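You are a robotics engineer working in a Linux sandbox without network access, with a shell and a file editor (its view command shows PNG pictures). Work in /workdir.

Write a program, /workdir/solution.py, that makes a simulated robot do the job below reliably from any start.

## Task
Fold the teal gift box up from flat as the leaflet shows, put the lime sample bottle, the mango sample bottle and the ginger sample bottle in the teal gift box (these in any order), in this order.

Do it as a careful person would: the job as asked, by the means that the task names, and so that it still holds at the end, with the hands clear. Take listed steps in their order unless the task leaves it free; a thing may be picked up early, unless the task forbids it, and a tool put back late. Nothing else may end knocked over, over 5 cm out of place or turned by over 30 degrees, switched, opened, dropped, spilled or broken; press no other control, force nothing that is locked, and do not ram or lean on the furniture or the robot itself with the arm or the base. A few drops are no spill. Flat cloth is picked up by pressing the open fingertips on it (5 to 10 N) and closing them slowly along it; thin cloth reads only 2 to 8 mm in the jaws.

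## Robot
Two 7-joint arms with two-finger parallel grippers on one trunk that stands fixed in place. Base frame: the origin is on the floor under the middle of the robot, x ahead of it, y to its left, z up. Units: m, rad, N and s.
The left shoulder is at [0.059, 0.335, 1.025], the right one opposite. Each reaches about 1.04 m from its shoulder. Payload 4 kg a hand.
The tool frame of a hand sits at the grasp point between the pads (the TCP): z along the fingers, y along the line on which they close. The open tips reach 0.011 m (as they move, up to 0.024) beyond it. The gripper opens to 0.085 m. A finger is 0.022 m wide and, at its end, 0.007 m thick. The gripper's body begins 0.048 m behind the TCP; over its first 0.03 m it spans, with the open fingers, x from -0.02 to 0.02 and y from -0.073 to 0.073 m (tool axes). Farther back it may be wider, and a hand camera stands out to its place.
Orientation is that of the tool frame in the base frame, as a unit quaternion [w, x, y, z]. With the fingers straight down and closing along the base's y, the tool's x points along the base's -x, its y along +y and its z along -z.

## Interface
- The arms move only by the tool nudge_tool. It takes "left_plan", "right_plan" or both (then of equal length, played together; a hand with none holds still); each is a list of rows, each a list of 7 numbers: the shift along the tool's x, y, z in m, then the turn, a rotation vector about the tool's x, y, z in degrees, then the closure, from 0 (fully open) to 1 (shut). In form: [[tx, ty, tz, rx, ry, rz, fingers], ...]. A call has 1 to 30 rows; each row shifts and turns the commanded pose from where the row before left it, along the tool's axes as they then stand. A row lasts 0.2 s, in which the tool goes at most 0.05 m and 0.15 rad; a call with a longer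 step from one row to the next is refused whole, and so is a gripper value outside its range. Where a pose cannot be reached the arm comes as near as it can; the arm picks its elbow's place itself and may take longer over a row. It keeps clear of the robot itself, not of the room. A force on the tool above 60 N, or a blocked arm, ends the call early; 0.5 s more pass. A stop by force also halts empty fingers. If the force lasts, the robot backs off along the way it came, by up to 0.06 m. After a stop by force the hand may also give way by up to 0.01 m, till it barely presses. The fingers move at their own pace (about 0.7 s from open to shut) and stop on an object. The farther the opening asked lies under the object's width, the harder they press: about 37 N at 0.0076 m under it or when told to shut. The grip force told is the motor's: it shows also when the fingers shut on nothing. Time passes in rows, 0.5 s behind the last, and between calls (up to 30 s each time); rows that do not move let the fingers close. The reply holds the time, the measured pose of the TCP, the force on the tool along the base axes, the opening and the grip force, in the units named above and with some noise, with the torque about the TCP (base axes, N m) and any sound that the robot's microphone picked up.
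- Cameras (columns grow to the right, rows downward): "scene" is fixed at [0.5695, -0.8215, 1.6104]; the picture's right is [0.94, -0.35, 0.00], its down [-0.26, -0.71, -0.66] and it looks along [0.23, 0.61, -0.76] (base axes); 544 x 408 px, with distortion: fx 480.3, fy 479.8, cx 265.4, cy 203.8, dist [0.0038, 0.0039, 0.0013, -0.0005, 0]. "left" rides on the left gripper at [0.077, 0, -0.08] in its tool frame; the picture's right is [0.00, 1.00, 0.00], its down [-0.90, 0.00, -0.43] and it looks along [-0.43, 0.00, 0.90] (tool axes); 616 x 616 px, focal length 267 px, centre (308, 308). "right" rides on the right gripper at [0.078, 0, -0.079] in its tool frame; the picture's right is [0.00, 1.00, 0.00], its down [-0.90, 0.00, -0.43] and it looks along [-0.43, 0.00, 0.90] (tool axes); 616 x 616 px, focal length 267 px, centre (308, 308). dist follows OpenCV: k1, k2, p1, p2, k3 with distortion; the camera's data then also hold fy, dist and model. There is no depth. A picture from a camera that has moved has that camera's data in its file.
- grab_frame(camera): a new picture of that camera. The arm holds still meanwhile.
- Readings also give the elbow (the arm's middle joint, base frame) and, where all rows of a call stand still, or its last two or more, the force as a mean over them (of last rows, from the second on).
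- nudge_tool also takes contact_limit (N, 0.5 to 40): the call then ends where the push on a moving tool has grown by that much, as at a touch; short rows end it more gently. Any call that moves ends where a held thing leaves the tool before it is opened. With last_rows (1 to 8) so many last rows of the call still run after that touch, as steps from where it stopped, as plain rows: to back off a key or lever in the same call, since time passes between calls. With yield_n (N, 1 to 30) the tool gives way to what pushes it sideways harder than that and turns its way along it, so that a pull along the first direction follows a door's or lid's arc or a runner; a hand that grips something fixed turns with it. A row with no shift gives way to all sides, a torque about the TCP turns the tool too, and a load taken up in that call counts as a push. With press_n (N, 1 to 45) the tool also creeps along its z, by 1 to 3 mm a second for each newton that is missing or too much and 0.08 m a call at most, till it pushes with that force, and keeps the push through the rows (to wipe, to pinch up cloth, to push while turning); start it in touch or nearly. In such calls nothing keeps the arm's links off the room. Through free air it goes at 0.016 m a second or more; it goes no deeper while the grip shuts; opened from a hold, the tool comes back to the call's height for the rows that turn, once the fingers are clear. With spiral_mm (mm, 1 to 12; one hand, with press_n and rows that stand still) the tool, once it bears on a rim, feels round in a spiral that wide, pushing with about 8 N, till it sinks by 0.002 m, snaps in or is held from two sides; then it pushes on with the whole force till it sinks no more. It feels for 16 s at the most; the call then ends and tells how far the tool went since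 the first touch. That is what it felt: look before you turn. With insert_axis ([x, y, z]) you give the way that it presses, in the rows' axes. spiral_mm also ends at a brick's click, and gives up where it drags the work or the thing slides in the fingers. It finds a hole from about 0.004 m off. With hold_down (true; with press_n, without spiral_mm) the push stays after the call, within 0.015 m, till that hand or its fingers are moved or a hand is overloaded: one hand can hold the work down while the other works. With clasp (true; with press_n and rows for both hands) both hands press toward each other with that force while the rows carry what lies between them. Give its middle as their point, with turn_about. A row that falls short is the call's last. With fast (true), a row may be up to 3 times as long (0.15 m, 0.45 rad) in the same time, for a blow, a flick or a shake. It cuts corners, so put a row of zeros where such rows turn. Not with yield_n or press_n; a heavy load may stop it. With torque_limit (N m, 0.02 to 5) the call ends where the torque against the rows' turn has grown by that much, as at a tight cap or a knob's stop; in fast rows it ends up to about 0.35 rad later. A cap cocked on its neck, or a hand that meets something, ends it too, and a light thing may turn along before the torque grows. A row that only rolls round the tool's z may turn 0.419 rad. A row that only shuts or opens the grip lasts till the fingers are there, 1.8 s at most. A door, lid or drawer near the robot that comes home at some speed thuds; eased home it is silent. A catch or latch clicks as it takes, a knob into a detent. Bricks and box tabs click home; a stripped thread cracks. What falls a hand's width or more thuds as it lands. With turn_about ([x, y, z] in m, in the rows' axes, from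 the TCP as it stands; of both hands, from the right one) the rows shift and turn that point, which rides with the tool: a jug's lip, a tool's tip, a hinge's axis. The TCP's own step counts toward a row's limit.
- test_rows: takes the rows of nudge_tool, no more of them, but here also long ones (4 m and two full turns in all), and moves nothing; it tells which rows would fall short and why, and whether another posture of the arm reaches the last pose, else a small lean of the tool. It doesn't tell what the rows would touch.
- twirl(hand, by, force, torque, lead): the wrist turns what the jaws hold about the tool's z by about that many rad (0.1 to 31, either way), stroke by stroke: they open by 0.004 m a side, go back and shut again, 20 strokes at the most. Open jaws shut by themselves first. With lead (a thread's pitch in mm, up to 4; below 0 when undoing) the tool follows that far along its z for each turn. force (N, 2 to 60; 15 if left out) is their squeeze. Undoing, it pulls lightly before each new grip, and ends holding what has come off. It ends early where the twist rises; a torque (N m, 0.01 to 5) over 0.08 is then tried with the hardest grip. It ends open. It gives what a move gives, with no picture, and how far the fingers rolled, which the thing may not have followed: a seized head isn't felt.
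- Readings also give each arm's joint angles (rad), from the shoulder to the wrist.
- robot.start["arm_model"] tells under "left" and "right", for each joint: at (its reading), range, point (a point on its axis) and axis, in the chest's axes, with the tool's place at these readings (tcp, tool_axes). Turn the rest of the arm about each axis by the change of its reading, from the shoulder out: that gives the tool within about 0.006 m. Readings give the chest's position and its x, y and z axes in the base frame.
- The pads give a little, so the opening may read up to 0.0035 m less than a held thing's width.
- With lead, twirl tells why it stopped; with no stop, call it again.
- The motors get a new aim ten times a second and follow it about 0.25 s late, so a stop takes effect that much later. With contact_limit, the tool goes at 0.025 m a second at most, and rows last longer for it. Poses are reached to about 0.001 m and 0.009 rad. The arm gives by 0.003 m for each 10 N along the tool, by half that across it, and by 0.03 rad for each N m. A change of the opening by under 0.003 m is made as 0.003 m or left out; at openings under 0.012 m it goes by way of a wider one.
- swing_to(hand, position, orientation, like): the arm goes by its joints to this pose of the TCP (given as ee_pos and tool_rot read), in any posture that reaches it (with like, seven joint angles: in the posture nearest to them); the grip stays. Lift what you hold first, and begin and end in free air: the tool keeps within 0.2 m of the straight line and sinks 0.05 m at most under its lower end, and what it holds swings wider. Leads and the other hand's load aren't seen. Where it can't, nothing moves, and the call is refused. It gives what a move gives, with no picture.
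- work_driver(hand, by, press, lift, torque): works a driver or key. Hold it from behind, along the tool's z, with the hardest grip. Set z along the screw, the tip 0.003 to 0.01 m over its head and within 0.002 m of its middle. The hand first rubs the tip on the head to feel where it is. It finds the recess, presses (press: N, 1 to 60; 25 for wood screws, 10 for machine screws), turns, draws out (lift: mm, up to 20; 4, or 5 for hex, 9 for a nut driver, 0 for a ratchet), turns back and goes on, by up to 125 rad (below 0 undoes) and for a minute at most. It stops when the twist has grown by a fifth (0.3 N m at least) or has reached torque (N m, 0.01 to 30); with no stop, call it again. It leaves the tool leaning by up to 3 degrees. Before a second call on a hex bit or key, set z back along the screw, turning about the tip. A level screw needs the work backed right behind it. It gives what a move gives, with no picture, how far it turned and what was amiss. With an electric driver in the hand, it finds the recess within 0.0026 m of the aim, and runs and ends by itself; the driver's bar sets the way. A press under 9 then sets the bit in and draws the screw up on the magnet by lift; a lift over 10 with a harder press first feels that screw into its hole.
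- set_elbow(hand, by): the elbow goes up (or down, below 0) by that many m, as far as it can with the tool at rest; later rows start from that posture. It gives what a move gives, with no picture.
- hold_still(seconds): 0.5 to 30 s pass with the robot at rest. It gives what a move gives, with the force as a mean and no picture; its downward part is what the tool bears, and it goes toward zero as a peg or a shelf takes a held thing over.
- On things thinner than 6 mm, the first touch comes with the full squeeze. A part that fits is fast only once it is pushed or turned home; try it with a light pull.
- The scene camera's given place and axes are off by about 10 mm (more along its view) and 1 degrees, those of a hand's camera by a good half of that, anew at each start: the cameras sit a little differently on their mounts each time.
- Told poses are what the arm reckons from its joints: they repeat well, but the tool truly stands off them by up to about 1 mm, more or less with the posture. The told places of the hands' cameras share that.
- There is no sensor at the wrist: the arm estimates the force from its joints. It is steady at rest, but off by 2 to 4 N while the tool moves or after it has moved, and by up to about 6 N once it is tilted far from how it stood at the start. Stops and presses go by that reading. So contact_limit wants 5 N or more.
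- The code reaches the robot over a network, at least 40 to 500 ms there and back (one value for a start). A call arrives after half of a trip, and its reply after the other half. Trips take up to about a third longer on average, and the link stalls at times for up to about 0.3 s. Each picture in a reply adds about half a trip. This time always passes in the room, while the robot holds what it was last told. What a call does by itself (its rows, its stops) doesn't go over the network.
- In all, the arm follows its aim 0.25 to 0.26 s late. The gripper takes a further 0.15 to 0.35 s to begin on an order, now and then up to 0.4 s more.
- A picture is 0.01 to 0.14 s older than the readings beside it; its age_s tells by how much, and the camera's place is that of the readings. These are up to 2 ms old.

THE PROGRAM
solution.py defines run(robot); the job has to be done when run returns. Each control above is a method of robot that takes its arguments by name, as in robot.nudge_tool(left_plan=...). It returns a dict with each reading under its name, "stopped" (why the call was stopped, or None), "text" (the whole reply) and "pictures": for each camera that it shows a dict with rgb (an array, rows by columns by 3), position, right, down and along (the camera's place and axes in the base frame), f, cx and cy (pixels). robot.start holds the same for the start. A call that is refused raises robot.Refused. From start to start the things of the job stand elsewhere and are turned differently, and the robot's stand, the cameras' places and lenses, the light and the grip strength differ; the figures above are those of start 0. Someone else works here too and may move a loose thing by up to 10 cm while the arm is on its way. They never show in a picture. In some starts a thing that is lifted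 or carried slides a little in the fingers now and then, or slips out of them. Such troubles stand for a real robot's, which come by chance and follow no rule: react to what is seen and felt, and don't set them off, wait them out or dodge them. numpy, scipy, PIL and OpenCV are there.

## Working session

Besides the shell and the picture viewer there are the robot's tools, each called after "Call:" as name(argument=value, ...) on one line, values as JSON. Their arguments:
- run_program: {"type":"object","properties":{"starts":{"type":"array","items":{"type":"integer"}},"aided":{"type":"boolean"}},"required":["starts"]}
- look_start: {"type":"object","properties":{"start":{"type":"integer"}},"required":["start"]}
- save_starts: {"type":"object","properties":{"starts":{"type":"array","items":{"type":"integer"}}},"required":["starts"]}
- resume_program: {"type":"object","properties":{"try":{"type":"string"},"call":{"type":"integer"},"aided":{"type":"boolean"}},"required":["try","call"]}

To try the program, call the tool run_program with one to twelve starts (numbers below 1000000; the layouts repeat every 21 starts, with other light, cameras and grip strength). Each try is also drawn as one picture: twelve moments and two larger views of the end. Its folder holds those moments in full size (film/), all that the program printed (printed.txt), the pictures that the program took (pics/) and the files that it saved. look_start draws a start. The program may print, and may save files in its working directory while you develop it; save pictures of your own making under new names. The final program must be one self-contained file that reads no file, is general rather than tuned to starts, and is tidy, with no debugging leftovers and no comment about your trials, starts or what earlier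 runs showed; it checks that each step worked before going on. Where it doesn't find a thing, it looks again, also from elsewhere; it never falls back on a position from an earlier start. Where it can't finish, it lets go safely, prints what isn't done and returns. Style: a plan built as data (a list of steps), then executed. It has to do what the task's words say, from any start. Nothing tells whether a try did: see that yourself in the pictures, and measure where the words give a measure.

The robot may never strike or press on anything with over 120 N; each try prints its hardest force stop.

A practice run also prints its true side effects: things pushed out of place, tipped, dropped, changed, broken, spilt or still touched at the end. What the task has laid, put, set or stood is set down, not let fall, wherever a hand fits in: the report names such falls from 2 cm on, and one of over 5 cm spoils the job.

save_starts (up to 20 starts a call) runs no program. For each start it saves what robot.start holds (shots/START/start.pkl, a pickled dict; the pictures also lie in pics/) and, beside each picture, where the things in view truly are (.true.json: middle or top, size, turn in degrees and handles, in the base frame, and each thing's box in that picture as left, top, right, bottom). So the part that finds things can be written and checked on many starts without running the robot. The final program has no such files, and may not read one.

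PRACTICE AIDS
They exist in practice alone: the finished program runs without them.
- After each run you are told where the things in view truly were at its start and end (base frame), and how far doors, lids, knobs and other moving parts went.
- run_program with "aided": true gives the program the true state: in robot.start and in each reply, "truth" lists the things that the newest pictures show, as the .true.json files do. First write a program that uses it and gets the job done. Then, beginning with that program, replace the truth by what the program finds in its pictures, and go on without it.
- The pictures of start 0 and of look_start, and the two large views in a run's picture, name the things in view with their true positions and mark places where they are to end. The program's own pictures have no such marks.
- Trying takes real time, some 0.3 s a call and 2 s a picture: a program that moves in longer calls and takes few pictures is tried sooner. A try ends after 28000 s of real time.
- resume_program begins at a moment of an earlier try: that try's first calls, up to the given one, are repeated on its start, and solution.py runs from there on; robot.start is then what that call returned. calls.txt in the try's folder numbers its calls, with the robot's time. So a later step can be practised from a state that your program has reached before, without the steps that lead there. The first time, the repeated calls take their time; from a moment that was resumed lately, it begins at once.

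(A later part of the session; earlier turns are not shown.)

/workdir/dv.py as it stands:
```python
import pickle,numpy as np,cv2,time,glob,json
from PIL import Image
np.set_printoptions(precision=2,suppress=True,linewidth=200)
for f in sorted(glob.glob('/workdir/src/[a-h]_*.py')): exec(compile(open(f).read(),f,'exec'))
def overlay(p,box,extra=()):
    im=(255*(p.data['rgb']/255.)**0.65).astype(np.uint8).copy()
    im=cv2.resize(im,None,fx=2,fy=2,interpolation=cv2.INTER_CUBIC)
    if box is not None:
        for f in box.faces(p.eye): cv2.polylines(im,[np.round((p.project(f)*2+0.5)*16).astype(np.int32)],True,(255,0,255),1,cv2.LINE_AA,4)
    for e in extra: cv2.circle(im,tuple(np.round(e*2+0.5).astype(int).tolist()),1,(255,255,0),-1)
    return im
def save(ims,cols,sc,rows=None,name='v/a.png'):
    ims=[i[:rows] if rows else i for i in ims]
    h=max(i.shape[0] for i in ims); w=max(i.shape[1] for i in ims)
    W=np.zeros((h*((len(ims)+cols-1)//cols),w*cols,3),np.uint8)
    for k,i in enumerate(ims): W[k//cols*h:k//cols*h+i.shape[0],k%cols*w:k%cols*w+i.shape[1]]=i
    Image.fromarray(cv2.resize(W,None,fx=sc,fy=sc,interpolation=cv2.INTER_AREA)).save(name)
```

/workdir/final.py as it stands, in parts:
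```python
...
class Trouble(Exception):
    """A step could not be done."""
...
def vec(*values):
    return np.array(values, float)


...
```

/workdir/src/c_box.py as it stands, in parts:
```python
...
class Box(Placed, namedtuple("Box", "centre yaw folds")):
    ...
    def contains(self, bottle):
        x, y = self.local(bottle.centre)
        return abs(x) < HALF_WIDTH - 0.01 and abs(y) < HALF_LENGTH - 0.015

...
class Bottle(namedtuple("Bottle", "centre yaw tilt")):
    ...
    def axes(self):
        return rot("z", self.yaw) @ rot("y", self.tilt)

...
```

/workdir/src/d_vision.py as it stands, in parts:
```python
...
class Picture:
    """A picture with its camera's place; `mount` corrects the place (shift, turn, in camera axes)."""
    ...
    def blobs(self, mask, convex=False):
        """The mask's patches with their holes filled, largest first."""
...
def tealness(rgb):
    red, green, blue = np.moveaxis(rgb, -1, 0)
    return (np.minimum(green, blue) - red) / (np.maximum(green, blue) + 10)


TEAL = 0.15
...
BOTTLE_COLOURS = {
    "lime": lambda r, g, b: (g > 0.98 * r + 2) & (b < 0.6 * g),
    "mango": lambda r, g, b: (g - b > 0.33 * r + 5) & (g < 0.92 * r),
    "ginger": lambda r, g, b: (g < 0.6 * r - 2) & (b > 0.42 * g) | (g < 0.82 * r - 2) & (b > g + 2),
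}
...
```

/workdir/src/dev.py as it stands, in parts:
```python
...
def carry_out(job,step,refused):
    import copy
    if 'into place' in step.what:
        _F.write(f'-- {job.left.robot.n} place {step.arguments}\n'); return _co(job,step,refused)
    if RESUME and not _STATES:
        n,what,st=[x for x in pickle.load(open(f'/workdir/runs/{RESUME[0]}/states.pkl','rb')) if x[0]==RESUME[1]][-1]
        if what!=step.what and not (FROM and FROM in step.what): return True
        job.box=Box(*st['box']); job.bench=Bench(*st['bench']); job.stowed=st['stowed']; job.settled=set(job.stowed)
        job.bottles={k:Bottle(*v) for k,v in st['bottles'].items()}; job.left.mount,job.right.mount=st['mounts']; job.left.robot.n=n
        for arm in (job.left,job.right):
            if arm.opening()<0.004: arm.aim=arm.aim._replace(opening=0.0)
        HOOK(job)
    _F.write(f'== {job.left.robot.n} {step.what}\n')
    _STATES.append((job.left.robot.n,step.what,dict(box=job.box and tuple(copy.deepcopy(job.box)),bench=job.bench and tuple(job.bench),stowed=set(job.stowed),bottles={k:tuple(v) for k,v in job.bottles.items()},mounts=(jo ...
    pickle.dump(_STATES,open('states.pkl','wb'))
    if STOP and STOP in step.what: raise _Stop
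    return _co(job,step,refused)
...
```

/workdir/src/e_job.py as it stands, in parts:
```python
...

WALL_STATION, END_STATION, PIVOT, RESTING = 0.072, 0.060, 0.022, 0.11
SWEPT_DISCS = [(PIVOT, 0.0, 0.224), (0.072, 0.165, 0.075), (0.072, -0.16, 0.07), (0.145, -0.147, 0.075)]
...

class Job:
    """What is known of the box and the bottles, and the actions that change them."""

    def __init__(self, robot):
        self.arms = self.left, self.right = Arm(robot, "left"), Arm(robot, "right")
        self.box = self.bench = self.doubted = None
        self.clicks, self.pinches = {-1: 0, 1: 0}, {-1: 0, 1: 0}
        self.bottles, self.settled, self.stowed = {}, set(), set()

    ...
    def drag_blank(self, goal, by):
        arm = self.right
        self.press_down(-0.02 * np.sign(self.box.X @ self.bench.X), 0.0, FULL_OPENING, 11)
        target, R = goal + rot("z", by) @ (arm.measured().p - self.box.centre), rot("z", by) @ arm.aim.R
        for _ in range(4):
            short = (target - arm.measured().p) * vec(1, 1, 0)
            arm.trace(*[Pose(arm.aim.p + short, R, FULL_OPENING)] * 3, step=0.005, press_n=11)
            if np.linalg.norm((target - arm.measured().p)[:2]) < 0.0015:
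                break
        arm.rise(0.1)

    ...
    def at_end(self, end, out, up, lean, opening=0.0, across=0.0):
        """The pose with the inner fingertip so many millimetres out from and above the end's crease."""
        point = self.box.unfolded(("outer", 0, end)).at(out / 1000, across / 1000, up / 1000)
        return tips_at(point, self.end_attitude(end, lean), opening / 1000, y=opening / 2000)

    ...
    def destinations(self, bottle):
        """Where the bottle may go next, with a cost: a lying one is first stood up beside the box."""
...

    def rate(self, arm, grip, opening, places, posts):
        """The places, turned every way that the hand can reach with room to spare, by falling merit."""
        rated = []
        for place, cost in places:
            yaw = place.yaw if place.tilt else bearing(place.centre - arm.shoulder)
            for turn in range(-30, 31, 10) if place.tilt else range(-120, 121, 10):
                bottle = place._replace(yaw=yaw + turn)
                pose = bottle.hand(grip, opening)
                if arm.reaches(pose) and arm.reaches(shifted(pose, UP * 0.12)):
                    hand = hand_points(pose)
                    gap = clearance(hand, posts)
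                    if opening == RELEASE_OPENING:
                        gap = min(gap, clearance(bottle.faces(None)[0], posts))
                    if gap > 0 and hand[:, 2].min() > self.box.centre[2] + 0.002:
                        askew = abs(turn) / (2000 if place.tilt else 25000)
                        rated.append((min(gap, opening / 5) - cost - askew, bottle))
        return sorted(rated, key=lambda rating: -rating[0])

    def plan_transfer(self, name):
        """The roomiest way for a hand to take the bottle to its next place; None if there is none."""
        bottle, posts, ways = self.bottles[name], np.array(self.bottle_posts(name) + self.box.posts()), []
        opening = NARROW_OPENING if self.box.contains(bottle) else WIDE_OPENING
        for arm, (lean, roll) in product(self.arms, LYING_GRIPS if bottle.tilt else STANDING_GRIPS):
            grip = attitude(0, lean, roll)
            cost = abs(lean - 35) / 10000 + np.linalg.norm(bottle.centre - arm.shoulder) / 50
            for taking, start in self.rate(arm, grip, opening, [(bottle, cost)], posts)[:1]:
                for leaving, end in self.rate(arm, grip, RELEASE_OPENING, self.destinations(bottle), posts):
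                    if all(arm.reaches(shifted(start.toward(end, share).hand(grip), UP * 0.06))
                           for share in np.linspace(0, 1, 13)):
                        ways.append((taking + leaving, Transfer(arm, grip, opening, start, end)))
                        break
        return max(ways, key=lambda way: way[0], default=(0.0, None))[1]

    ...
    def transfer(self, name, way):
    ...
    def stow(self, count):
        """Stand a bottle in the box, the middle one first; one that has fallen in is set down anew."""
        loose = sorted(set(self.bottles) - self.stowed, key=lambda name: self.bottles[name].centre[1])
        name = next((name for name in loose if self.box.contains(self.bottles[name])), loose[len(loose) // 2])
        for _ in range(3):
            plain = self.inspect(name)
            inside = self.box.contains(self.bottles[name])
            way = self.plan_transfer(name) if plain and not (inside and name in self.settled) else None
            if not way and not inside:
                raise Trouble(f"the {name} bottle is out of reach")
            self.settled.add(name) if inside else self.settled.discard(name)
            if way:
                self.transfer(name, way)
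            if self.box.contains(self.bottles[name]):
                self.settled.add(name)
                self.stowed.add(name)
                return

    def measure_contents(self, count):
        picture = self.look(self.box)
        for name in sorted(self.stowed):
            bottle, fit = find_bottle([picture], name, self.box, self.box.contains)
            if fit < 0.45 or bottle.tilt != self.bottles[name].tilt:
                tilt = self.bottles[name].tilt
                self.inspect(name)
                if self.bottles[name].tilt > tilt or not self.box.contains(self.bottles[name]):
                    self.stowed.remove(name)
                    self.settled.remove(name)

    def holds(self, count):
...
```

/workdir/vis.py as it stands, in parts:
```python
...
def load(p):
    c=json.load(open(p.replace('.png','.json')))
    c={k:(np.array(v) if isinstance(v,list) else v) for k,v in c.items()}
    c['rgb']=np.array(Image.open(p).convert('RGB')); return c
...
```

```bash
cd /workdir && python3 - <<'E'
J='src/e_job.py'
s=open(J).read()
a=s.index('WALL_STATION, END_STATION'); b=s.index('class Job:')
s=s[:a]+'''# Distances of the box's middle from the board's front edge.
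WALL_STATION, END_STATION, PIVOT, RESTING = 0.072, 0.060, 0.022, 0.11
# The room that the folding takes, as discs (x, y, radius) about its place on that edge.
SWEPT_DISCS = [(PIVOT, 0.0, 0.224), (0.072, 0.165, 0.075), (0.072, -0.16, 0.07), (0.145, -0.147, 0.075)]
HOLDING_FORCE, DRAGGING_FORCE = 30, 11

# Where to look for the blank, and the views of it (distance, lean, roll) that calibrate each camera.
SEARCH_SPOTS = [vec(0.68, -0.1, 0.72), vec(0.68, 0.25, 0.72), vec(0.62, -0.3, 0.72)]
CALIBRATION_VIEWS = {"left": [(0.34, 25, 90), (0.34, 25, 270), (0.31, 35, 180)],
                     "right": [(0.32, 15, 90), (0.32, 15, 270), (0.30, 30, 180), (0.28, 0, 180)]}

# The left hand's ways at a box end. ROLL_OVER holds the flap's bend, the hand's lean and the finger's
# distance from the rim; the others hold the arguments of Job.at_end.
UNDER_FLAP = [(135, 100, 20), (135, 30, 58), (125, -20, 58), (88, -20, 58)]
ROLL_OVER = [(0, 30, 0.035), (15, 30, 0.035), (30, 30, 0.034), (45, 30, 0.033),
             (60, 28, 0.031), (75, 26, 0.029), (90, 24, 0.027)]
TUCK_IN = [(-31, 40, 20, 36), (-31, 30, 15, 36), (-32, 20, 8, 36), (-33, 12, 3, 36),
           (-33, 7, 0, 36), (-26, 7, 0, 29), (-20, 7, 0, 24)]

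# In the box's frame: places for bottles inside it, by preference, and beside it, to stand one up.
SLOTS = [[(0.027, 0.0)], [(-0.02, -0.053), (-0.02, 0.053)],
         [(0.0, -0.068), (0.0, 0.068), (0.027, -0.053), (0.027, 0.053), (-0.02, 0.0), (0.0, 0.0)]]
SPARE_SPOTS = [(0.01, -0.22), (0.01, 0.22), (0.14, -0.1), (0.14, 0.0), (0.14, 0.1), (0.1, -0.22), (0.1, 0.22)]
# The hand's lean and roll in a bottle's own axes.
STANDING_GRIPS = [(25, 180), (35, 180), (45, 180)]
LYING_GRIPS = [(35, 0), (45, 0), (55, 0), (55, 180), (65, 180), (75, 180), (90, 180), (120, 180), (145, 180)]
CARRY_HEIGHTS = (0.012, 0.069, 0.115)
WIDE_OPENING, NARROW_OPENING, RELEASE_OPENING = 0.078, 0.058, 0.054

Transfer = namedtuple("Transfer", "arm grip opening start end")


'''+s[b:]
def sub(a,b):
    global s
    assert a in s,a; s=s.replace(a,b)
sub("FULL_OPENING, 11)","FULL_OPENING, DRAGGING_FORCE)"); sub("press_n=11","press_n=DRAGGING_FORCE")
sub("def rate(self, arm, grip, opening, places, posts):","def rate(self, arm, grip, opening, places, posts, laden):")
sub("if opening == RELEASE_OPENING:","if laden:")
sub("[(bottle, cost)], posts)[:1]","[(bottle, cost)], posts, False)[:1]")
sub("self.destinations(bottle), posts):","self.destinations(bottle), posts, True):")
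sub('''            way = self.plan_transfer(name) if plain and not (inside and name in self.settled) else None
            if not way and not inside:
                raise Trouble(f"the {name} bottle is out of reach")
            self.settled.add(name) if inside else self.settled.discard(name)
            if way:
                self.transfer(name, way)
            if self.box.contains(self.bottles[name]):
                self.settled.add(name)
                self.stowed.add(name)
                return
''','''            way = self.plan_transfer(name) if plain and not (inside and self.fumbles[name] >= 2) else None
            if not way and not inside:
                raise Trouble(f"the {name} bottle is out of reach")
            if way:
                self.fumbles[name] += inside
                self.transfer(name, way)
            if self.box.contains(self.bottles[name]):
                self.stowed.add(name)
                return
''')
sub('''                    self.stowed.remove(name)
                    self.settled.remove(name)
''','''                    self.stowed.remove(name)
''')
sub("self.bottles, self.settled, self.stowed = {}, set(), set()","self.bottles, self.stowed, self.fumbles = {}, set(), dict.fromkeys(BOTTLE_COLOURS, 0)")
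s=s.replace('fumbles','retakes')
open(J,'w').write(s)
d=open('src/dev.py').read().replace("; job.settled=set(job.stowed)",""); open('src/dev.py','w').write(d)
E
./mk; cat > sm <<'E'
#!/bin/bash
# short summary of the runs with the given prefix
cd /workdir; for d in runs/$1*; do echo "### $d"; grep -E ">>|REFUSED|hardest at" $d/log.txt | grep -vE "^\[" | cut -c1-220; echo -n "close: "; grep "\.\. close" $d/log.txt | awk '{printf "%s ",$3}'; echo; echo -n "clicks: "; grep -o "heard: [a-z, ]*" $d/log.txt | tr '\n' ';'; echo; grep -E "^(==|--)" $d/log.txt | awk '{printf "%s%s ",($1=="--"?"p":""),$2}'; echo; grep "\.\. box" $d/log.txt | tail -1; done
E
chmod +x sm
```

```text
1348 solution.py
```

Call:
run_program(starts=[10,11,12,15,16,20])

```text
start 10: the program ran to its end; ended at 726 s after 316 calls; force stops 0; side effects: none; picture: runs/032_start10/film.png
truly, at the start (base frame, m): teal gift box middle [0.675, -0.106, 0.723], turned -90.0 degrees; lime sample bottle middle [0.656, 0.191, 0.768], turned 148.0 degrees; teal gift box inside top [0.679, -0.106, 0.725], turned -90.0 degrees; mango sample bottle middle [0.856, 0.162, 0.768], turned 174.0 degrees; ginger sample bottle middle [0.815, -0.307, 0.768], turned -176.0 degrees; teal gift box left front ear middle [0.59, 0.03, 0.723], turned to 0.0 degrees (shut 90.0, open 0.0); teal gift box left inner wall middle [0.674, 0.086, 0.723], turned to 0.0 degrees (shut 90.0, open 0.0); teal gift box left wall top middle [0.674, 0.059, 0.723], turned to 0.0 degrees (shut 90.0, open 0.0); teal gift box right front ear middle [0.591, -0.243, 0.723], turned to 0.0 degrees (shut 90.0, open 0.0); teal gift box left outer wall middle [0.674, 0.032, 0.723], turned to 0.0 degrees (shut 90.0,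 open 0.0); teal gift box front wall middle [0.589, -0.106, 0.723], turned to 0.0 degrees (shut 90.0, open 0.0); teal gift box right outer wall middle [0.675, -0.243, 0.723], turned to 0.0 degrees (shut 90.0, open 0.0); teal gift box right wall top middle [0.675, -0.271, 0.723], turned to 0.0 degrees (shut 90.0, open 0.0); teal gift box right inner wall middle [0.676, -0.298, 0.723], turned to 0.0 degrees (shut 90.0, open 0.0); teal gift box left back ear middle [0.758, 0.031, 0.723], turned to 0.0 degrees (shut 90.0, open 0.0); teal gift box right back ear middle [0.76, -0.242, 0.723], turned to 0.0 degrees (shut 90.0, open 0.0)
truly, at the end (base frame, m): teal gift box middle [0.662, -0.106, 0.723], turned -90.0 degrees; lime sample bottle middle [0.638, -0.052, 0.771], turned 157.0 degrees; mango sample bottle middle [0.685, -0.105, 0.771], turned -179.0 degrees; ginger sample bottle middle [0.64, -0.159, 0.771], turned -171.0 degrees; teal gift box right wall top middle [0.662, -0.216, 0.771], turned to 92.2 degrees (shut 90.0, open 0.0); teal gift box right outer wall middle [0.662, -0.219, 0.748], turned to 89.4 degrees (shut 90.0, open 0.0); teal gift box front wall middle [0.6, -0.106, 0.748], turned to 89.7 degrees (shut 90.0, open 0.0); teal gift box back wall middle [0.723, -0.106, 0.748], turned to 89.6 degrees (shut 90.0, open 0.0); teal gift box left wall top middle [0.661, 0.004, 0.771], turned to 92.3 degrees (shut 90.0, open 0.0)
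truly, parts that move: teal gift box left front ear turns from 90 (shut) to 0 (open) degrees: 0 at the start, -78.9 to 170.5 on the way, 89.5 at the end; teal gift box left inner wall turns from 90 (shut) to 0 (open) degrees: 0 at the start, 0 to 108.9 on the way, 86.8 at the end; teal gift box left wall top turns from 90 (shut) to 0 (open) degrees: 0 at the start, 0 to 97.9 on the way, 92.3 at the end; teal gift box right front ear turns from 90 (shut) to 0 (open) degrees: 0 at the start, -78.9 to 168.2 on the way, 89.5 at the end; teal gift box left outer wall turns from 90 (shut) to 0 (open) degrees: 0 at the start, 0 to 90.6 on the way, 89.4 at the end; teal gift box front wall turns from 90 (shut) to 0 (open) degrees: 0 at the start, 0 to 161.4 on the way, 89.7 at the end; teal gift box right outer wall turns from 90 (shut) to 0 (open) degrees: 0 at the start, 0 to 90.6 on the way, 89.4 at the end; teal gift box right wall top turns from 90 (shut) to 0 (open) degrees: 0 at the start, 0 to 97.9 on the way, 92.2 at the end
fold in the first two ears: the box is no longer where it was
roll the second end over its ears and lock it: the box is no longer where it was
The box is folded and holds the three bottles.

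start 11: the program ran to its end; ended at 702 s after 287 calls; force stops 0; side effects: none; picture: runs/032_start11/film.png
truly, at the start (base frame, m): teal gift box middle [0.675, -0.065, 0.723], turned -90.0 degrees; lime sample bottle middle [0.709, 0.19, 0.768], turned -65.0 degrees; teal gift box inside top [0.679, -0.065, 0.725], turned -90.0 degrees; mango sample bottle middle [0.872, 0.054, 0.768], turned 175.0 degrees; ginger sample bottle middle [0.856, -0.286, 0.768], turned 15.0 degrees; teal gift box left front ear middle [0.591, 0.072, 0.723], turned to 0.0 degrees (shut 90.0, open 0.0); teal gift box left inner wall middle [0.675, 0.127, 0.723], turned to 0.0 degrees (shut 90.0, open 0.0); teal gift box left wall top middle [0.675, 0.1, 0.723], turned to 0.0 degrees (shut 90.0, open 0.0); teal gift box right front ear middle [0.591, -0.202, 0.723], turned to 0.0 degrees (shut 90.0, open 0.0); teal gift box left outer wall middle [0.675, 0.073, 0.723], turned to 0.0 degrees (shut 90.0, open 0.0); teal gift box front wall middle [0.589, -0.065, 0.723], turned to 0.0 degrees (shut 90.0, open 0.0); teal gift box right inner wall middle [0.675, -0.257, 0.723], turned to 0.0 degrees (shut 90.0, open 0.0); teal gift box right wall top middle [0.675, -0.23, 0.723], turned to 0.0 degrees (shut 90.0, open 0.0); teal gift box right outer wall middle [0.675, -0.203, 0.723], turned to 0.0 degrees (shut 90.0, open 0.0); teal gift box left back ear middle [0.759, 0.072, 0.723], turned to 0.0 degrees (shut 90.0, open 0.0); teal gift box right back ear middle [0.759, -0.202, 0.723], turned to 0.0 degrees (shut 90.0, open 0.0)
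truly, at the end (base frame, m): teal gift box middle [0.661, -0.07, 0.723], turned -90.0 degrees; lime sample bottle middle [0.635, -0.018, 0.771], turned -53.0 degrees; teal gift box inside top [0.665, -0.07, 0.725], turned -90.0 degrees; mango sample bottle middle [0.684, -0.07, 0.771], turned -170.0 degrees; ginger sample bottle middle [0.638, -0.123, 0.771], turned 12.0 degrees; teal gift box right wall top middle [0.66, -0.181, 0.771], turned to 92.1 degrees (shut 90.0, open 0.0); teal gift box right outer wall middle [0.66, -0.184, 0.748], turned to 89.4 degrees (shut 90.0, open 0.0); teal gift box right inner wall middle [0.66, -0.177, 0.748], turned to 87.0 degrees (shut 90.0, open 0.0); teal gift box front wall middle [0.599, -0.07, 0.748], turned to 89.7 degrees (shut 90.0, open 0.0); teal gift box left wall top middle [0.661, 0.04, 0.771], turned to 92.3 degrees (shut 90.0, open 0.0); teal gift box left outer wall middle [0.661, 0.043, 0.748], turned to 89.4 degrees (shut 90.0, open 0.0); teal gift box left inner wall middle [0.661, 0.036, 0.748], turned to 86.8 degrees (shut 90.0, open 0.0); teal gift box back wall middle [0.722, -0.07, 0.748], turned to 89.6 degrees (shut 90.0, open 0.0)
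truly, parts that move: teal gift box left front ear turns from 90 (shut) to 0 (open) degrees: 0 at the start, -78.8 to 172 on the way, 89.5 at the end; teal gift box left inner wall turns from 90 (shut) to 0 (open) degrees: 0 at the start, 0 to 108.3 on the way, 86.8 at the end; teal gift box left wall top turns from 90 (shut) to 0 (open) degrees: 0 at the start, 0 to 96.5 on the way, 92.3 at the end; teal gift box right front ear turns from 90 (shut) to 0 (open) degrees: 0 at the start, -78.8 to 166.9 on the way, 89.5 at the end; teal gift box left outer wall turns from 90 (shut) to 0 (open) degrees: 0 at the start, 0 to 90.6 on the way, 89.4 at the end; teal gift box front wall turns from 90 (shut) to 0 (open) degrees: 0 at the start, 0 to 161.4 on the way, 89.7 at the end; teal gift box right inner wall turns from 90 (shut) to 0 (open) degrees: 0 at the start, 0 to 108.6 on the way, 87 at the end; teal gift box right wall top turns from 90 (shut) to 0 (open) degrees: 0 at the start, 0 to 97.1 on the way, 92.1 at the end
roll the second end over its ears and lock it: the box is no longer where it was
The box is folded and holds the three bottles.

start 12: the program ran to its end; ended at 808 s after 325 calls; force stops 1, the hardest at 60 N; side effects: none; picture: runs/032_start12/film.png
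truly, at the start (base frame, m): teal gift box middle [0.674, -0.1, 0.723], turned -90.0 degrees; lime sample bottle middle [0.878, 0.012, 0.768], turned 122.0 degrees; teal gift box inside top [0.678, -0.1, 0.725], turned -90.0 degrees; mango sample bottle middle [0.861, 0.13, 0.768], turned -177.0 degrees; ginger sample bottle middle [0.781, -0.353, 0.768], turned 154.0 degrees; teal gift box right front ear middle [0.588, -0.236, 0.723], turned to 0.0 degrees (shut 90.0, open 0.0); teal gift box left front ear middle [0.59, 0.038, 0.723], turned to 0.0 degrees (shut 90.0, open 0.0); teal gift box right wall top middle [0.672, -0.264, 0.723], turned to 0.0 degrees (shut 90.0, open 0.0); teal gift box front wall middle [0.588, -0.099, 0.723], turned to 0.0 degrees (shut 90.0, open 0.0); teal gift box right outer wall middle [0.673, -0.237, 0.723], turned to 0.0 degrees (shut 90.0, open 0.0); teal gift box right inner wall middle [0.672, -0.291, 0.723], turned to 0.0 degrees (shut 90.0, open 0.0); teal gift box left inner wall middle [0.675, 0.092, 0.723], turned to 0.0 degrees (shut 90.0, open 0.0); teal gift box left wall top middle [0.675, 0.065, 0.723], turned to 0.0 degrees (shut 90.0, open 0.0); teal gift box left outer wall middle [0.674, 0.038, 0.723], turned to 0.0 degrees (shut 90.0, open 0.0); teal gift box right back ear middle [0.757, -0.237, 0.723], turned to 0.0 degrees (shut 90.0, open 0.0); teal gift box left back ear middle [0.759, 0.037, 0.723], turned to 0.0 degrees (shut 90.0, open 0.0)
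truly, at the end (base frame, m): teal gift box middle [0.66, -0.1, 0.723], turned -90.0 degrees; lime sample bottle middle [0.684, -0.099, 0.771], turned 139.0 degrees; mango sample bottle middle [0.643, -0.046, 0.771], turned -168.0 degrees; ginger sample bottle middle [0.637, -0.153, 0.771], turned 163.0 degrees; teal gift box right wall top middle [0.66, -0.21, 0.771], turned to 92.3 degrees (shut 90.0, open 0.0); teal gift box right outer wall middle [0.66, -0.213, 0.748], turned to 89.4 degrees (shut 90.0, open 0.0); teal gift box right inner wall middle [0.66, -0.206, 0.748], turned to 86.8 degrees (shut 90.0, open 0.0); teal gift box front wall middle [0.598, -0.1, 0.748], turned to 89.8 degrees (shut 90.0, open 0.0); teal gift box back wall middle [0.721, -0.099, 0.748], turned to 89.9 degrees (shut 90.0, open 0.0); teal gift box left wall top middle [0.659, 0.011, 0.771], turned to 92.3 degrees (shut 90.0, open 0.0); teal gift box left outer wall middle [0.659, 0.014, 0.748], turned to 89.4 degrees (shut 90.0, open 0.0)
truly, parts that move: teal gift box right front ear turns from 90 (shut) to 0 (open) degrees: 0 at the start, -78.9 to 169.7 on the way, 89.5 at the end; teal gift box left front ear turns from 90 (shut) to 0 (open) degrees: 0 at the start, -78.9 to 171.8 on the way, 89.5 at the end; teal gift box right wall top turns from 90 (shut) to 0 (open) degrees: 0 at the start, 0 to 97.9 on the way, 92.3 at the end; teal gift box front wall turns from 90 (shut) to 0 (open) degrees: 0 at the start, 0 to 161.3 on the way, 89.8 at the end; teal gift box right outer wall turns from 90 (shut) to 0 (open) degrees: 0 at the start, 0 to 90.6 on the way, 89.4 at the end; teal gift box right inner wall turns from 90 (shut) to 0 (open) degrees: 0 at the start, 0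 to 108.2 on the way, 86.8 at the end; teal gift box left inner wall turns from 90 (shut) to 0 (open) degrees: 0 at the start, 0 to 110.1 on the way, 86.9 at the end; teal gift box left wall top turns from 90 (shut) to 0 (open) degrees: 0 at the start, 0 to 93.7 on the way, 92.3 at the end
fold up the second long wall: the left arm was stopped: stopped in row 14 (right hand): the force on the tool passed its limit at 60 N (the readings are from after the stop); the commanded pose is now the measured one
The box is folded and holds the three bottles.

start 15: the program ran to its end; ended at 661 s after 282 calls; force stops 0; side effects: none; picture: runs/032_start15/film.png
truly, at the start (base frame, m): teal gift box middle [0.675, -0.065, 0.723], turned -90.0 degrees; lime sample bottle middle [0.716, 0.297, 0.768], turned -74.0 degrees; teal gift box inside top [0.679, -0.065, 0.725], turned -90.0 degrees; mango sample bottle middle [0.791, 0.17, 0.768], turned -61.0 degrees; ginger sample bottle middle [0.781, -0.441, 0.768], turned 17.0 degrees; teal gift box right front ear middle [0.591, -0.202, 0.723], turned to 0.0 degrees (shut 90.0, open 0.0); teal gift box right wall top middle [0.675, -0.23, 0.723], turned to 0.0 degrees (shut 90.0, open 0.0); teal gift box right outer wall middle [0.675, -0.203, 0.723], turned to 0.0 degrees (shut 90.0, open 0.0); teal gift box front wall middle [0.589, -0.065, 0.723], turned to 0.0 degrees (shut 90.0, open 0.0); teal gift box right inner wall middle [0.675, -0.257, 0.723], turned to 0.0 degrees (shut 90.0, open 0.0); teal gift box right back ear middle [0.759, -0.202, 0.723], turned to 0.0 degrees (shut 90.0, open 0.0); bamboo board middle [0.73, -0.065, 0.722], turned -90.0 degrees; teal gift box back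 wall middle [0.761, -0.065, 0.723], turned to 0.0 degrees (shut 90.0, open 0.0); teal gift box left front ear middle [0.591, 0.072, 0.723], turned to 0.0 degrees (shut 90.0, open 0.0)
truly, at the end (base frame, m): teal gift box middle [0.66, -0.066, 0.723], turned 90.0 degrees; lime sample bottle middle [0.638, -0.013, 0.771], turned -72.0 degrees; mango sample bottle middle [0.685, -0.066, 0.771], turned -51.0 degrees; ginger sample bottle middle [0.636, -0.119, 0.771], turned 25.0 degrees; teal gift box left wall top middle [0.66, -0.176, 0.771], turned to 92.3 degrees (shut 90.0, open 0.0); teal gift box left outer wall middle [0.66, -0.18, 0.748], turned to 89.4 degrees (shut 90.0, open 0.0); teal gift box back wall middle [0.599, -0.066, 0.748], turned to 89.8 degrees (shut 90.0, open 0.0); teal gift box right wall top middle [0.661, 0.044, 0.771], turned to 92.4 degrees (shut 90.0, open 0.0); teal gift box right outer wall middle [0.661, 0.047, 0.748], turned to 89.4 degrees (shut 90.0, open 0.0); teal gift box right inner wall middle [0.661, 0.04, 0.748], turned to 86.8 degrees (shut 90.0, open 0.0)
truly, parts that move: teal gift box right front ear turns from 90 (shut) to 0 (open) degrees: 0 at the start, -78.9 to 168.8 on the way, 89.5 at the end; teal gift box right wall top turns from 90 (shut) to 0 (open) degrees: 0 at the start, 0 to 96.6 on the way, 92.4 at the end; teal gift box right outer wall turns from 90 (shut) to 0 (open) degrees: 0 at the start, 0 to 90.6 on the way, 89.4 at the end; teal gift box front wall turns from 90 (shut) to 0 (open) degrees: 0 at the start, 0 to 161.4 on the way, 89.7 at the end; teal gift box right inner wall turns from 90 (shut) to 0 (open) degrees: 0 at the start, 0 to 109 on the way, 86.8 at the end; teal gift box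 right back ear turns from 90 (shut) to 0 (open) degrees: 0 at the start, -78.8 to 172 on the way, 89.5 at the end; teal gift box back wall turns from 90 (shut) to 0 (open) degrees: 0 at the start, 0 to 161.5 on the way, 89.8 at the end; teal gift box left front ear turns from 90 (shut) to 0 (open) degrees: 0 at the start, -78.9 to 171.8 on the way, 89.5 at the end
roll the second end over its ears and lock it: the box is no longer where it was
The box is folded and holds the three bottles.

start 16: the program ran to its end; ended at 676 s after 271 calls; force stops 0; side effects: none; picture: runs/032_start16/film.png
truly, at the start (base frame, m): teal gift box middle [0.675, -0.115, 0.723], turned -90.0 degrees; lime sample bottle middle [0.868, 0.144, 0.768], turned -76.0 degrees; teal gift box inside top [0.679, -0.115, 0.725], turned -90.0 degrees; mango sample bottle middle [0.775, 0.265, 0.768], turned -123.0 degrees; ginger sample bottle middle [0.858, -0.2, 0.768], turned 26.0 degrees; teal gift box left front ear middle [0.591, 0.022, 0.723], turned to 0.0 degrees (shut 90.0, open 0.0); teal gift box right front ear middle [0.591, -0.252, 0.723], turned to 0.0 degrees (shut 90.0, open 0.0); teal gift box left inner wall middle [0.675, 0.076, 0.723], turned to 0.0 degrees (shut 90.0, open 0.0); teal gift box left wall top middle [0.675, 0.05, 0.723], turned to 0.0 degrees (shut 90.0, open 0.0); teal gift box front wall middle [0.589, -0.115, 0.723], turned to 0.0 degrees (shut 90.0, open 0.0); teal gift box left outer wall middle [0.675, 0.022, 0.723], turned to 0.0 degrees (shut 90.0, open 0.0); teal gift box right outer wall middle [0.675, -0.253, 0.723], turned to 0.0 degrees (shut 90.0, open 0.0); teal gift box right wall top middle [0.675,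 -0.28, 0.723], turned to 0.0 degrees (shut 90.0, open 0.0); teal gift box right inner wall middle [0.675, -0.307, 0.723], turned to 0.0 degrees (shut 90.0, open 0.0); teal gift box left back ear middle [0.759, 0.022, 0.723], turned to 0.0 degrees (shut 90.0, open 0.0); teal gift box right back ear middle [0.759, -0.252, 0.723], turned to 0.0 degrees (shut 90.0, open 0.0)
truly, at the end (base frame, m): teal gift box middle [0.661, -0.115, 0.723], turned 90.0 degrees; lime sample bottle middle [0.685, -0.118, 0.771], turned -69.0 degrees; mango sample bottle middle [0.638, -0.065, 0.771], turned -123.0 degrees; ginger sample bottle middle [0.639, -0.169, 0.771], turned 23.0 degrees; teal gift box left wall top middle [0.661, -0.226, 0.771], turned to 92.2 degrees (shut 90.0, open 0.0); teal gift box left outer wall middle [0.661, -0.229, 0.748], turned to 89.4 degrees (shut 90.0, open 0.0); teal gift box back wall middle [0.599, -0.115, 0.748], turned to 89.7 degrees (shut 90.0, open 0.0); teal gift box front wall middle [0.722, -0.115, 0.748], turned to 89.9 degrees (shut 90.0, open 0.0); teal gift box right wall top middle [0.66, -0.005, 0.771], turned to 92.4 degrees (shut 90.0, open 0.0)
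truly, parts that move: teal gift box left front ear turns from 90 (shut) to 0 (open) degrees: 0 at the start, -78.9 to 172 on the way, 89.5 at the end; teal gift box right front ear turns from 90 (shut) to 0 (open) degrees: 0 at the start, -78.9 to 166.4 on the way, 89.5 at the end; teal gift box left inner wall turns from 90 (shut) to 0 (open) degrees: 0 at the start, 0 to 108.8 on the way, 86.9 at the end; teal gift box left wall top turns from 90 (shut) to 0 (open) degrees: 0 at the start, 0 to 96.7 on the way, 92.2 at the end; teal gift box front wall turns from 90 (shut) to 0 (open) degrees: 0 at the start, 0 to 161.3 on the way, 89.9 at the end; teal gift box left outer wall turns from 90 (shut) to 0 (open) degrees: 0 at the start, 0 to 90.6 on the way, 89.4 at the end; teal gift box right outer wall turns from 90 (shut) to 0 (open) degrees: 0 at the start, 0 to 90.6 on the way, 89.4 at the end; teal gift box right wall top turns from 90 (shut) to 0 (open) degrees: 0 at the start, 0 to 97.9 on the way, 92.4 at the end
The box is folded and holds the three bottles.

start 20: the program ran to its end; ended at 763 s after 313 calls; force stops 0; side effects: none; picture: runs/032_start20/film.png
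truly, at the start (base frame, m): teal gift box middle [0.675, -0.115, 0.723], turned -90.0 degrees; lime sample bottle middle [0.796, 0.224, 0.768], turned 142.0 degrees; teal gift box inside top [0.679, -0.115, 0.725], turned -90.0 degrees; mango sample bottle middle [0.708, 0.279, 0.768], turned -151.0 degrees; ginger sample bottle middle [0.85, -0.499, 0.768], turned -81.0 degrees; teal gift box right front ear middle [0.591, -0.252, 0.723], turned to 0.0 degrees (shut 90.0, open 0.0); teal gift box front wall middle [0.589, -0.115, 0.723], turned to 0.0 degrees (shut 90.0, open 0.0); teal gift box right outer wall middle [0.675, -0.253, 0.723], turned to 0.0 degrees (shut 90.0, open 0.0); teal gift box right wall top middle [0.675, -0.28, 0.723], turned to 0.0 degrees (shut 90.0, open 0.0); teal gift box right inner wall middle [0.675, -0.307, 0.723], turned to 0.0 degrees (shut 90.0, open 0.0); teal gift box left front ear middle [0.591, 0.022, 0.723], turned to 0.0 degrees (shut 90.0, open 0.0); teal gift box right back ear middle [0.759, -0.252, 0.723], turned to 0.0 degrees (shut 90.0, open 0.0); bamboo board middle [0.73, -0.115, 0.722], turned -90.0 degrees; teal gift box back wall middle [0.761, -0.115, 0.723], turned to 0.0 degrees (shut 90.0, open 0.0); teal gift box left outer wall middle [0.675, 0.022, 0.723], turned to 0.0 degrees (shut 90.0, open 0.0); teal gift box left wall top middle [0.675, 0.05, 0.723], turned to 0.0 degrees (shut 90.0, open 0.0)
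truly, at the end (base frame, m): teal gift box middle [0.661, -0.115, 0.723], turned -90.0 degrees; lime sample bottle middle [0.688, -0.117, 0.771], turned 125.0 degrees; teal gift box inside top [0.665, -0.115, 0.725], turned -90.0 degrees; mango sample bottle middle [0.639, -0.064, 0.771], turned -131.0 degrees; ginger sample bottle middle [0.639, -0.169, 0.771], turned -63.0 degrees; teal gift box right wall top middle [0.661, -0.226, 0.771], turned to 92.3 degrees (shut 90.0, open 0.0); teal gift box right outer wall middle [0.661, -0.229, 0.748], turned to 89.4 degrees (shut 90.0, open 0.0); teal gift box right inner wall middle [0.661, -0.222, 0.748], turned to 86.9 degrees (shut 90.0, open 0.0); teal gift box front wall middle [0.6, -0.115, 0.748], turned to 89.7 degrees (shut 90.0, open 0.0); teal gift box right back ear middle [0.696, -0.225, 0.746], turned to 89.5 degrees (shut 90.0, open 0.0); teal gift box back wall middle [0.723, -0.115, 0.748], turned to 89.7 degrees (shut 90.0, open 0.0); teal gift box left wall top middle [0.661, -0.005, 0.771], turned to 92.4 degrees (shut 90.0, open 0.0)
truly, parts that move: teal gift box right front ear turns from 90 (shut) to 0 (open) degrees: 0 at the start, -78.9 to 168.3 on the way, 89.5 at the end; teal gift box front wall turns from 90 (shut) to 0 (open) degrees: 0 at the start, 0 to 161.5 on the way, 89.7 at the end; teal gift box right outer wall turns from 90 (shut) to 0 (open) degrees: 0 at the start, 0 to 90.6 on the way, 89.4 at the end; teal gift box right wall top turns from 90 (shut) to 0 (open) degrees: 0 at the start, 0 to 97.8 on the way, 92.3 at the end; teal gift box right inner wall turns from 90 (shut) to 0 (open) degrees: 0 at the start, 0 to 109.4 on the way, 86.9 at the end; teal gift box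 left front ear turns from 90 (shut) to 0 (open) degrees: 0 at the start, -78.9 to 172 on the way, 89.5 at the end; teal gift box right back ear turns from 90 (shut) to 0 (open) degrees: 0 at the start, -78.9 to 172 on the way, 89.5 at the end; teal gift box back wall turns from 90 (shut) to 0 (open) degrees: 0 at the start, 0 to 161.3 on the way, 89.7 at the end
roll the second end over its ears and lock it: the box is no longer where it was
put the second bottle in the box: the mango bottle did not reach its place (stopped in row 22 (left hand): the held thing left the tool; the commanded pose is now the measured one)
FOLLOW mango [654.  32. 766.] [665.  62. 766.]
The box is folded and holds the three bottles.
```

```bash
cd /workdir && ./sm 032 | cut -c1-260; grep -E "^(==|--)|\.\. (box|cal)" runs/032_start16/log.txt | cut -c1-150 | head -40
```

```text
### runs/032_start10
   >> fold in the first two ears: the box is no longer where it was
   >> roll the second end over its ears and lock it: the box is no longer where it was
   >> The box is folded and holds the three bottles.
close: 0.982 0.986 0.971 0.937 0.978 0.976 0.976 0.877 0.87 0.989 0.889 0.968 0.944 0.755 0.739 0.949 
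clicks: heard: click, click ;heard: click, click ;
0 30 p30 56 p56 82 p82 p122 139 p139 167 p167 194 p194 p212 237 247 265 291 
   .. box [ 660.7 -105.1  722. ] 0.2 fit 0.882 w-=92 e--=86 e-+=89 w+=89 e+-=89 e++=87 o-=90 r-=90 i-=90 o+=90 r+=90 i+=90
### runs/032_start11
   >> roll the second end over its ears and lock it: the box is no longer where it was
   >> The box is folded and holds the three bottles.
close: 0.989 0.988 0.97 0.929 0.968 0.883 0.987 0.889 0.964 0.971 0.763 0.768 0.941 
clicks: heard: click, click ;heard: click, click ;
0 30 p30 56 p56 82 p82 110 p110 138 p138 165 p165 p183 208 218 236 262 
   .. box [657.7 -70.4 720. ] 0.0 fit 0.892 w-=92 e--=85 e-+=88 w+=88 e+-=89 e++=85 o-=90 r-=90 i-=90 o+=90 r+=90 i+=90
### runs/032_start12
   >> fold up the second long wall: the left arm was stopped: stopped in row 14 (right hand): the force on the tool passed its limit at 60 N (the readings are from after the stop); the commanded pose is now the measured 
   >> The box is folded and holds the three bottles.
close: 0.992 0.989 0.988 0.976 0.954 0.986 0.95 0.984 0.936 0.974 0.972 0.982 0.925 0.992 0.974 0.932 0.945 
clicks: heard: click, click , the hardest at ;heard: click, click , the hardest at ;
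0 30 p30 66 p66 p96 121 p121 149 p149 199 p199 226 p226 263 273 291 308 
   .. box [657.4 -99.6 721.8] 0.1 fit 0.984 w-=92 e--=86 e-+=89 w+=88 e+-=88 e++=86 o-=90 r-=90 i-=90 o+=90 r+=90 i+=90
### runs/032_start15
   >> roll the second end over its ears and lock it: the box is no longer where it was
   >> The box is folded and holds the three bottles.
close: 0.993 0.987 0.976 0.966 0.982 0.979 0.903 0.988 0.914 0.994 0.964 0.869 0.857 0.951 
clicks: heard: click, click ;heard: click, click ;
0 30 p30 56 p56 82 p82 121 p121 149 p149 176 p176 p194 219 229 247 265 
   .. box [658.4 -66.2 720.6] -0.2 fit 0.979 w-=91 e--=85 e-+=88 w+=89 e+-=88 e++=85 o-=90 r-=90 i-=90 o+=90 r+=90 i+=90
### runs/032_start16
   >> The box is folded and holds the three bottles.
close: 0.995 0.992 0.977 0.959 0.969 0.973 0.94 0.987 0.935 0.992 0.963 0.897 0.942 
clicks: heard: click, click ;heard: click, click ;
0 26 p26 52 p52 78 p78 117 p117 145 p145 172 p172 208 218 236 254 
   .. box [ 658.5 -116.8  720.8] 0.1 fit 0.978 w-=92 e--=86 e-+=89 w+=89 e+-=92 e++=85 o-=90 r-=90 i-=90 o+=90 r+=90 i+=90
### runs/032_start20
   >> roll the second end over its ears and lock it: the box is no longer where it was
   >> put the second bottle in the box: the mango bottle did not reach its place (stopped in row 22 (left hand): the held thing left the tool; the commanded pose is now the measured one)
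   >> FOLLOW mango [654.  32. 766.] [665.  62. 766.]
   >> The box is folded and holds the three bottles.
close: 0.991 0.98 0.975 0.945 0.978 0.976 0.975 0.901 0.988 0.901 0.988 0.978 0.837 0.849 0.938 
clicks: heard: click, click ;heard: click, click ;
0 30 p30 56 p56 82 p82 132 p132 160 p160 187 p187 p205 230 240 258 296 
   .. box [ 659.3 -116.4  721.9] -0.1 fit 0.976 w-=93 e--=85 e-+=88 w+=88 e+-=88 e++=86 o-=90 r-=90 i-=90 o+=90 r+=90 i+=90
== 0 find the blank, the board's edge and the bottles
   .. cal [ 674.3 -115.1  721.1] -0.41 729 0.938
   .. cal [ 674.5 -116.7  720.4] 0.06 1023 0.954
   .. box [ 674.3 -116.8  720.8] 0.1 fit 0.985 
== 26 fold up the first long wall
-- 26 place (0.072, 0)
   .. box [ 625.7 -115.9  720.8] 0.1 fit 0.987 
   .. box [ 626.3 -116.2  720.8] 0.1 fit 0.984 w-=88 e--=-42 e-+=-42
== 52 fold up the second long wall
-- 52 place (0.072, 180)
   .. box [ 620.8 -119.4  720.8] 179.8 fit 0.967 w-=88 e--=-42 e-+=-42
   .. box [ 622.8 -120.7  720.8] 180.0 fit 0.966 w-=87 e--=-42 e-+=-42 w+=88 e+-=-42 e++=-42
== 78 fold in the first two ears
-- 78 place (0.06, 30)
   .. box [ 613.5 -123.1  720.8] 210.0 fit 0.963 w-=88 e--=-42 e-+=-42 w+=88 e+-=-42 e++=-42
   .. box [ 609.2 -118.   720.8] 30.3 fit 0.961 w-=88 e--=-42 e-+=-42 w+=88 e+-=-42 e++=-42
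   .. box [ 609.6 -118.3  720.8] 30.4 fit 0.979 w-=82 e--=-42 e-+=90 w+=82 e+-=-42 e++=90
== 117 fold in the other two ears
-- 117 place (0.06, 210)
   .. box [ 611.  -120.   720.8] 210.3 fit 0.971 w-=88 e--=-42 e-+=89 w+=83 e+-=-42 e++=85
   .. box [ 610.8 -120.2  720.8] 210.3 fit 0.984 w-=83 e--=90 e-+=89 w+=76 e+-=90 e++=85
== 145 roll the first end over its ears and lock it
-- 145 place (0.06, 210)
   .. box [ 609.8 -120.2  720.8] 210.4 fit 0.984 w-=88 e--=86 e-+=89 w+=89 e+-=92 e++=85 o-=90 r-=90 i-=90
== 172 roll the second end over its ears and lock it
-- 172 place (0.06, 30)
   .. box [ 609.9 -118.1  720.8] 30.0 fit 0.982 w-=89 e--=86 e-+=89 w+=90 e+-=92 e++=85 o-=90 r-=90 i-=90
   .. box [ 608.6 -117.7  720.8] 30.0 fit 0.982 w-=92 e--=86 e-+=89 w+=88 e+-=92 e++=85 o-=90 r-=90 i-=90 o+=90 r+=90 i+=90
== 208 set the box back on the board
   .. box [ 658.4 -116.7  720.8] 0.1 fit 0.986 w-=92 e--=86 e-+=89 w+=89 e+-=92 e++=85 o-=90 r-=90 i-=90 o+=90 r+=90 i+=90
== 218 put the first bottle in the box
   .. box [ 658.1 -116.8  720.8] 0.1 fit 0.982 w-=92 e--=86 e-+=89 w+=88 e+-=92 e++=85 o-=90 r-=90 i-=90 o+=90 r+=90 i+=90
== 236 put the second bottle in the box
   .. box [ 658.4 -116.9  720.8] 0.1 fit 0.977 w-=92 e--=86 e-+=89 w+=88 e+-=92 e++=85 o-=90 r-=90 i-=90 o+=90 r+=90 i+=90
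== 254 put the third bottle in the box
   .. box [ 658.5 -116.8  720.8] 0.1 fit 0.978 w-=92 e--=86 e-+=89 w+=89 e+-=92 e++=85 o-=90 r-=90 i-=90 o+=90 r+=90 i+=90
```

View /workdir/runs/032_start20/film.png

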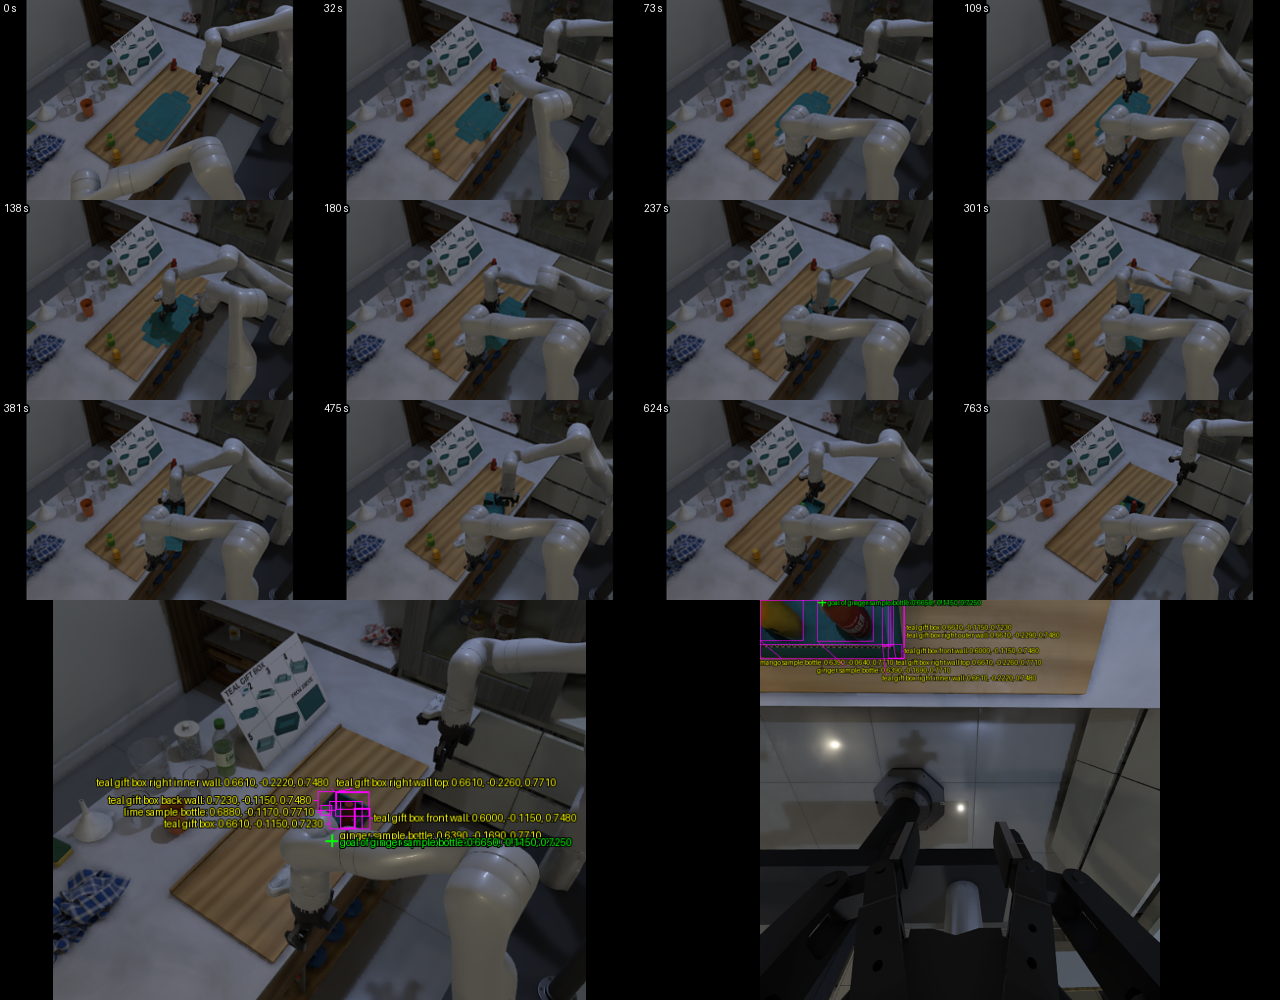

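```bash
cd /workdir && grep -B9 -A10 ">> fold up the second" runs/032_start12/log.txt | cut -c1-170; cat > t9.py <<'E'
exec(open('dv.py').read())
import re
ims=[]
for r,k in (('032_start10',7),('032_start10',13),('032_start11',10),('032_start20',12)):
    S=pickle.load(open(f'runs/{r}/shots.pkl','rb')); L=open(f'runs/{r}/log.txt').read(); st=pickle.load(open(f'runs/{r}/states.pkl','rb'))
    n0=int(re.findall(r'\[(\d+)\] pic \w+ .*\n   .. close',L)[k])
    for n,c,p,T in S:
        if n==n0:
            P=Picture(p,st[-1][2]['mounts'][1]); im=overlay(P,None)
            m=(tealness(P.rgb)>TEAL); m[310:]=0
            for b in P.blobs(m):
                cs=cv2.findContours(b,cv2.RETR_EXTERNAL,cv2.CHAIN_APPROX_SIMPLE)[0]
                cv2.polylines(im,[c*2 for c in cs],True,(255,0,255),2)
            ims.append(im[:760])
save(ims,2,0.5)
E
python3 t9.py
```

```text
[80] pic right press_down:787 | 
   .. close 0.954
[81] 218 press_down:788 nu R(646,-100,740) F(0,-1,4) w85.2  | 
[82] 220 press_down:789 nu R(647,-99,736) F(-10,-4,29) w85.7  | 
[83] 222 hold:798 nu R(647,-99,736) F(-2,-2,28) w85.7  | 
[84] 225 fold_wall:874 sw L(438,-90,868) F(1,1,2) w0.0 q(0.9 0.6 0.1 1.6 0.1 0.6 -0.5)  | 
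[85] 228 fold_wall:875 nu L(500,-90,718) F(1,2,1) w0.0  | 
[86] 232 fold_wall:876 nu L(560,-91,771) F(-6,1,1) w0.0  | 
[87] 235 fold_wall:877 nu L(574,-93,770) F(0,3,2) w0.0 , the hardest at 60 N row 14 : the force on the tool passed its limit at 60 N (the readings are from after the stop
   >> fold up the second long wall: the left arm was stopped: stopped in row 14 (right hand): the force on the tool passed its limit at 60 N (the readings are from after 
[88] 237 let_go:1168 nu L(574,-93,767) F(-1,4,-0) w16.0 , the hardest at 60 N | 
[89] 240 let_go:1169 nu L(574,-93,896) F(1,3,-0) w16.0 , the hardest at 60 N | 
[90] 241 let_go:1168 nu R(650,-99,736) F(-0,-2,5) w85.2 , the hardest at 60 N | 
[91] 243 let_go:1169 nu R(649,-100,866) F(0,-0,1) w85.2 , the hardest at 60 N | 
[92] 248 look:727 sw L(440,316,994) F(-2,-1,0) w16.0 q(0.1 0.2 0.0 1.8 -0.0 1.1 -0.0) , the hardest at 60 N | 
[93] 250 look:730 sw R(579,-99,920) F(1,-0,2) w85.2 q(0.4 0.7 -0.0 1.2 0.0 1.2 -0.4) , the hardest at 60 N | 
[94] pic right look:730 | 
   .. box [665.1 -98.9 721.8] 173.6 fit 0.988 w-=87 e--=-42 e-+=-42 w+=71 e+-=0 e++=0
[95] 252 look:730 sw R(623,-99,930) F(-1,-0,2) w85.2 q(0.4 0.8 0.0 1.0 -0.0 1.3 -0.4) , the hardest at 60 N | 
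[96] pic right look:730 | 
```

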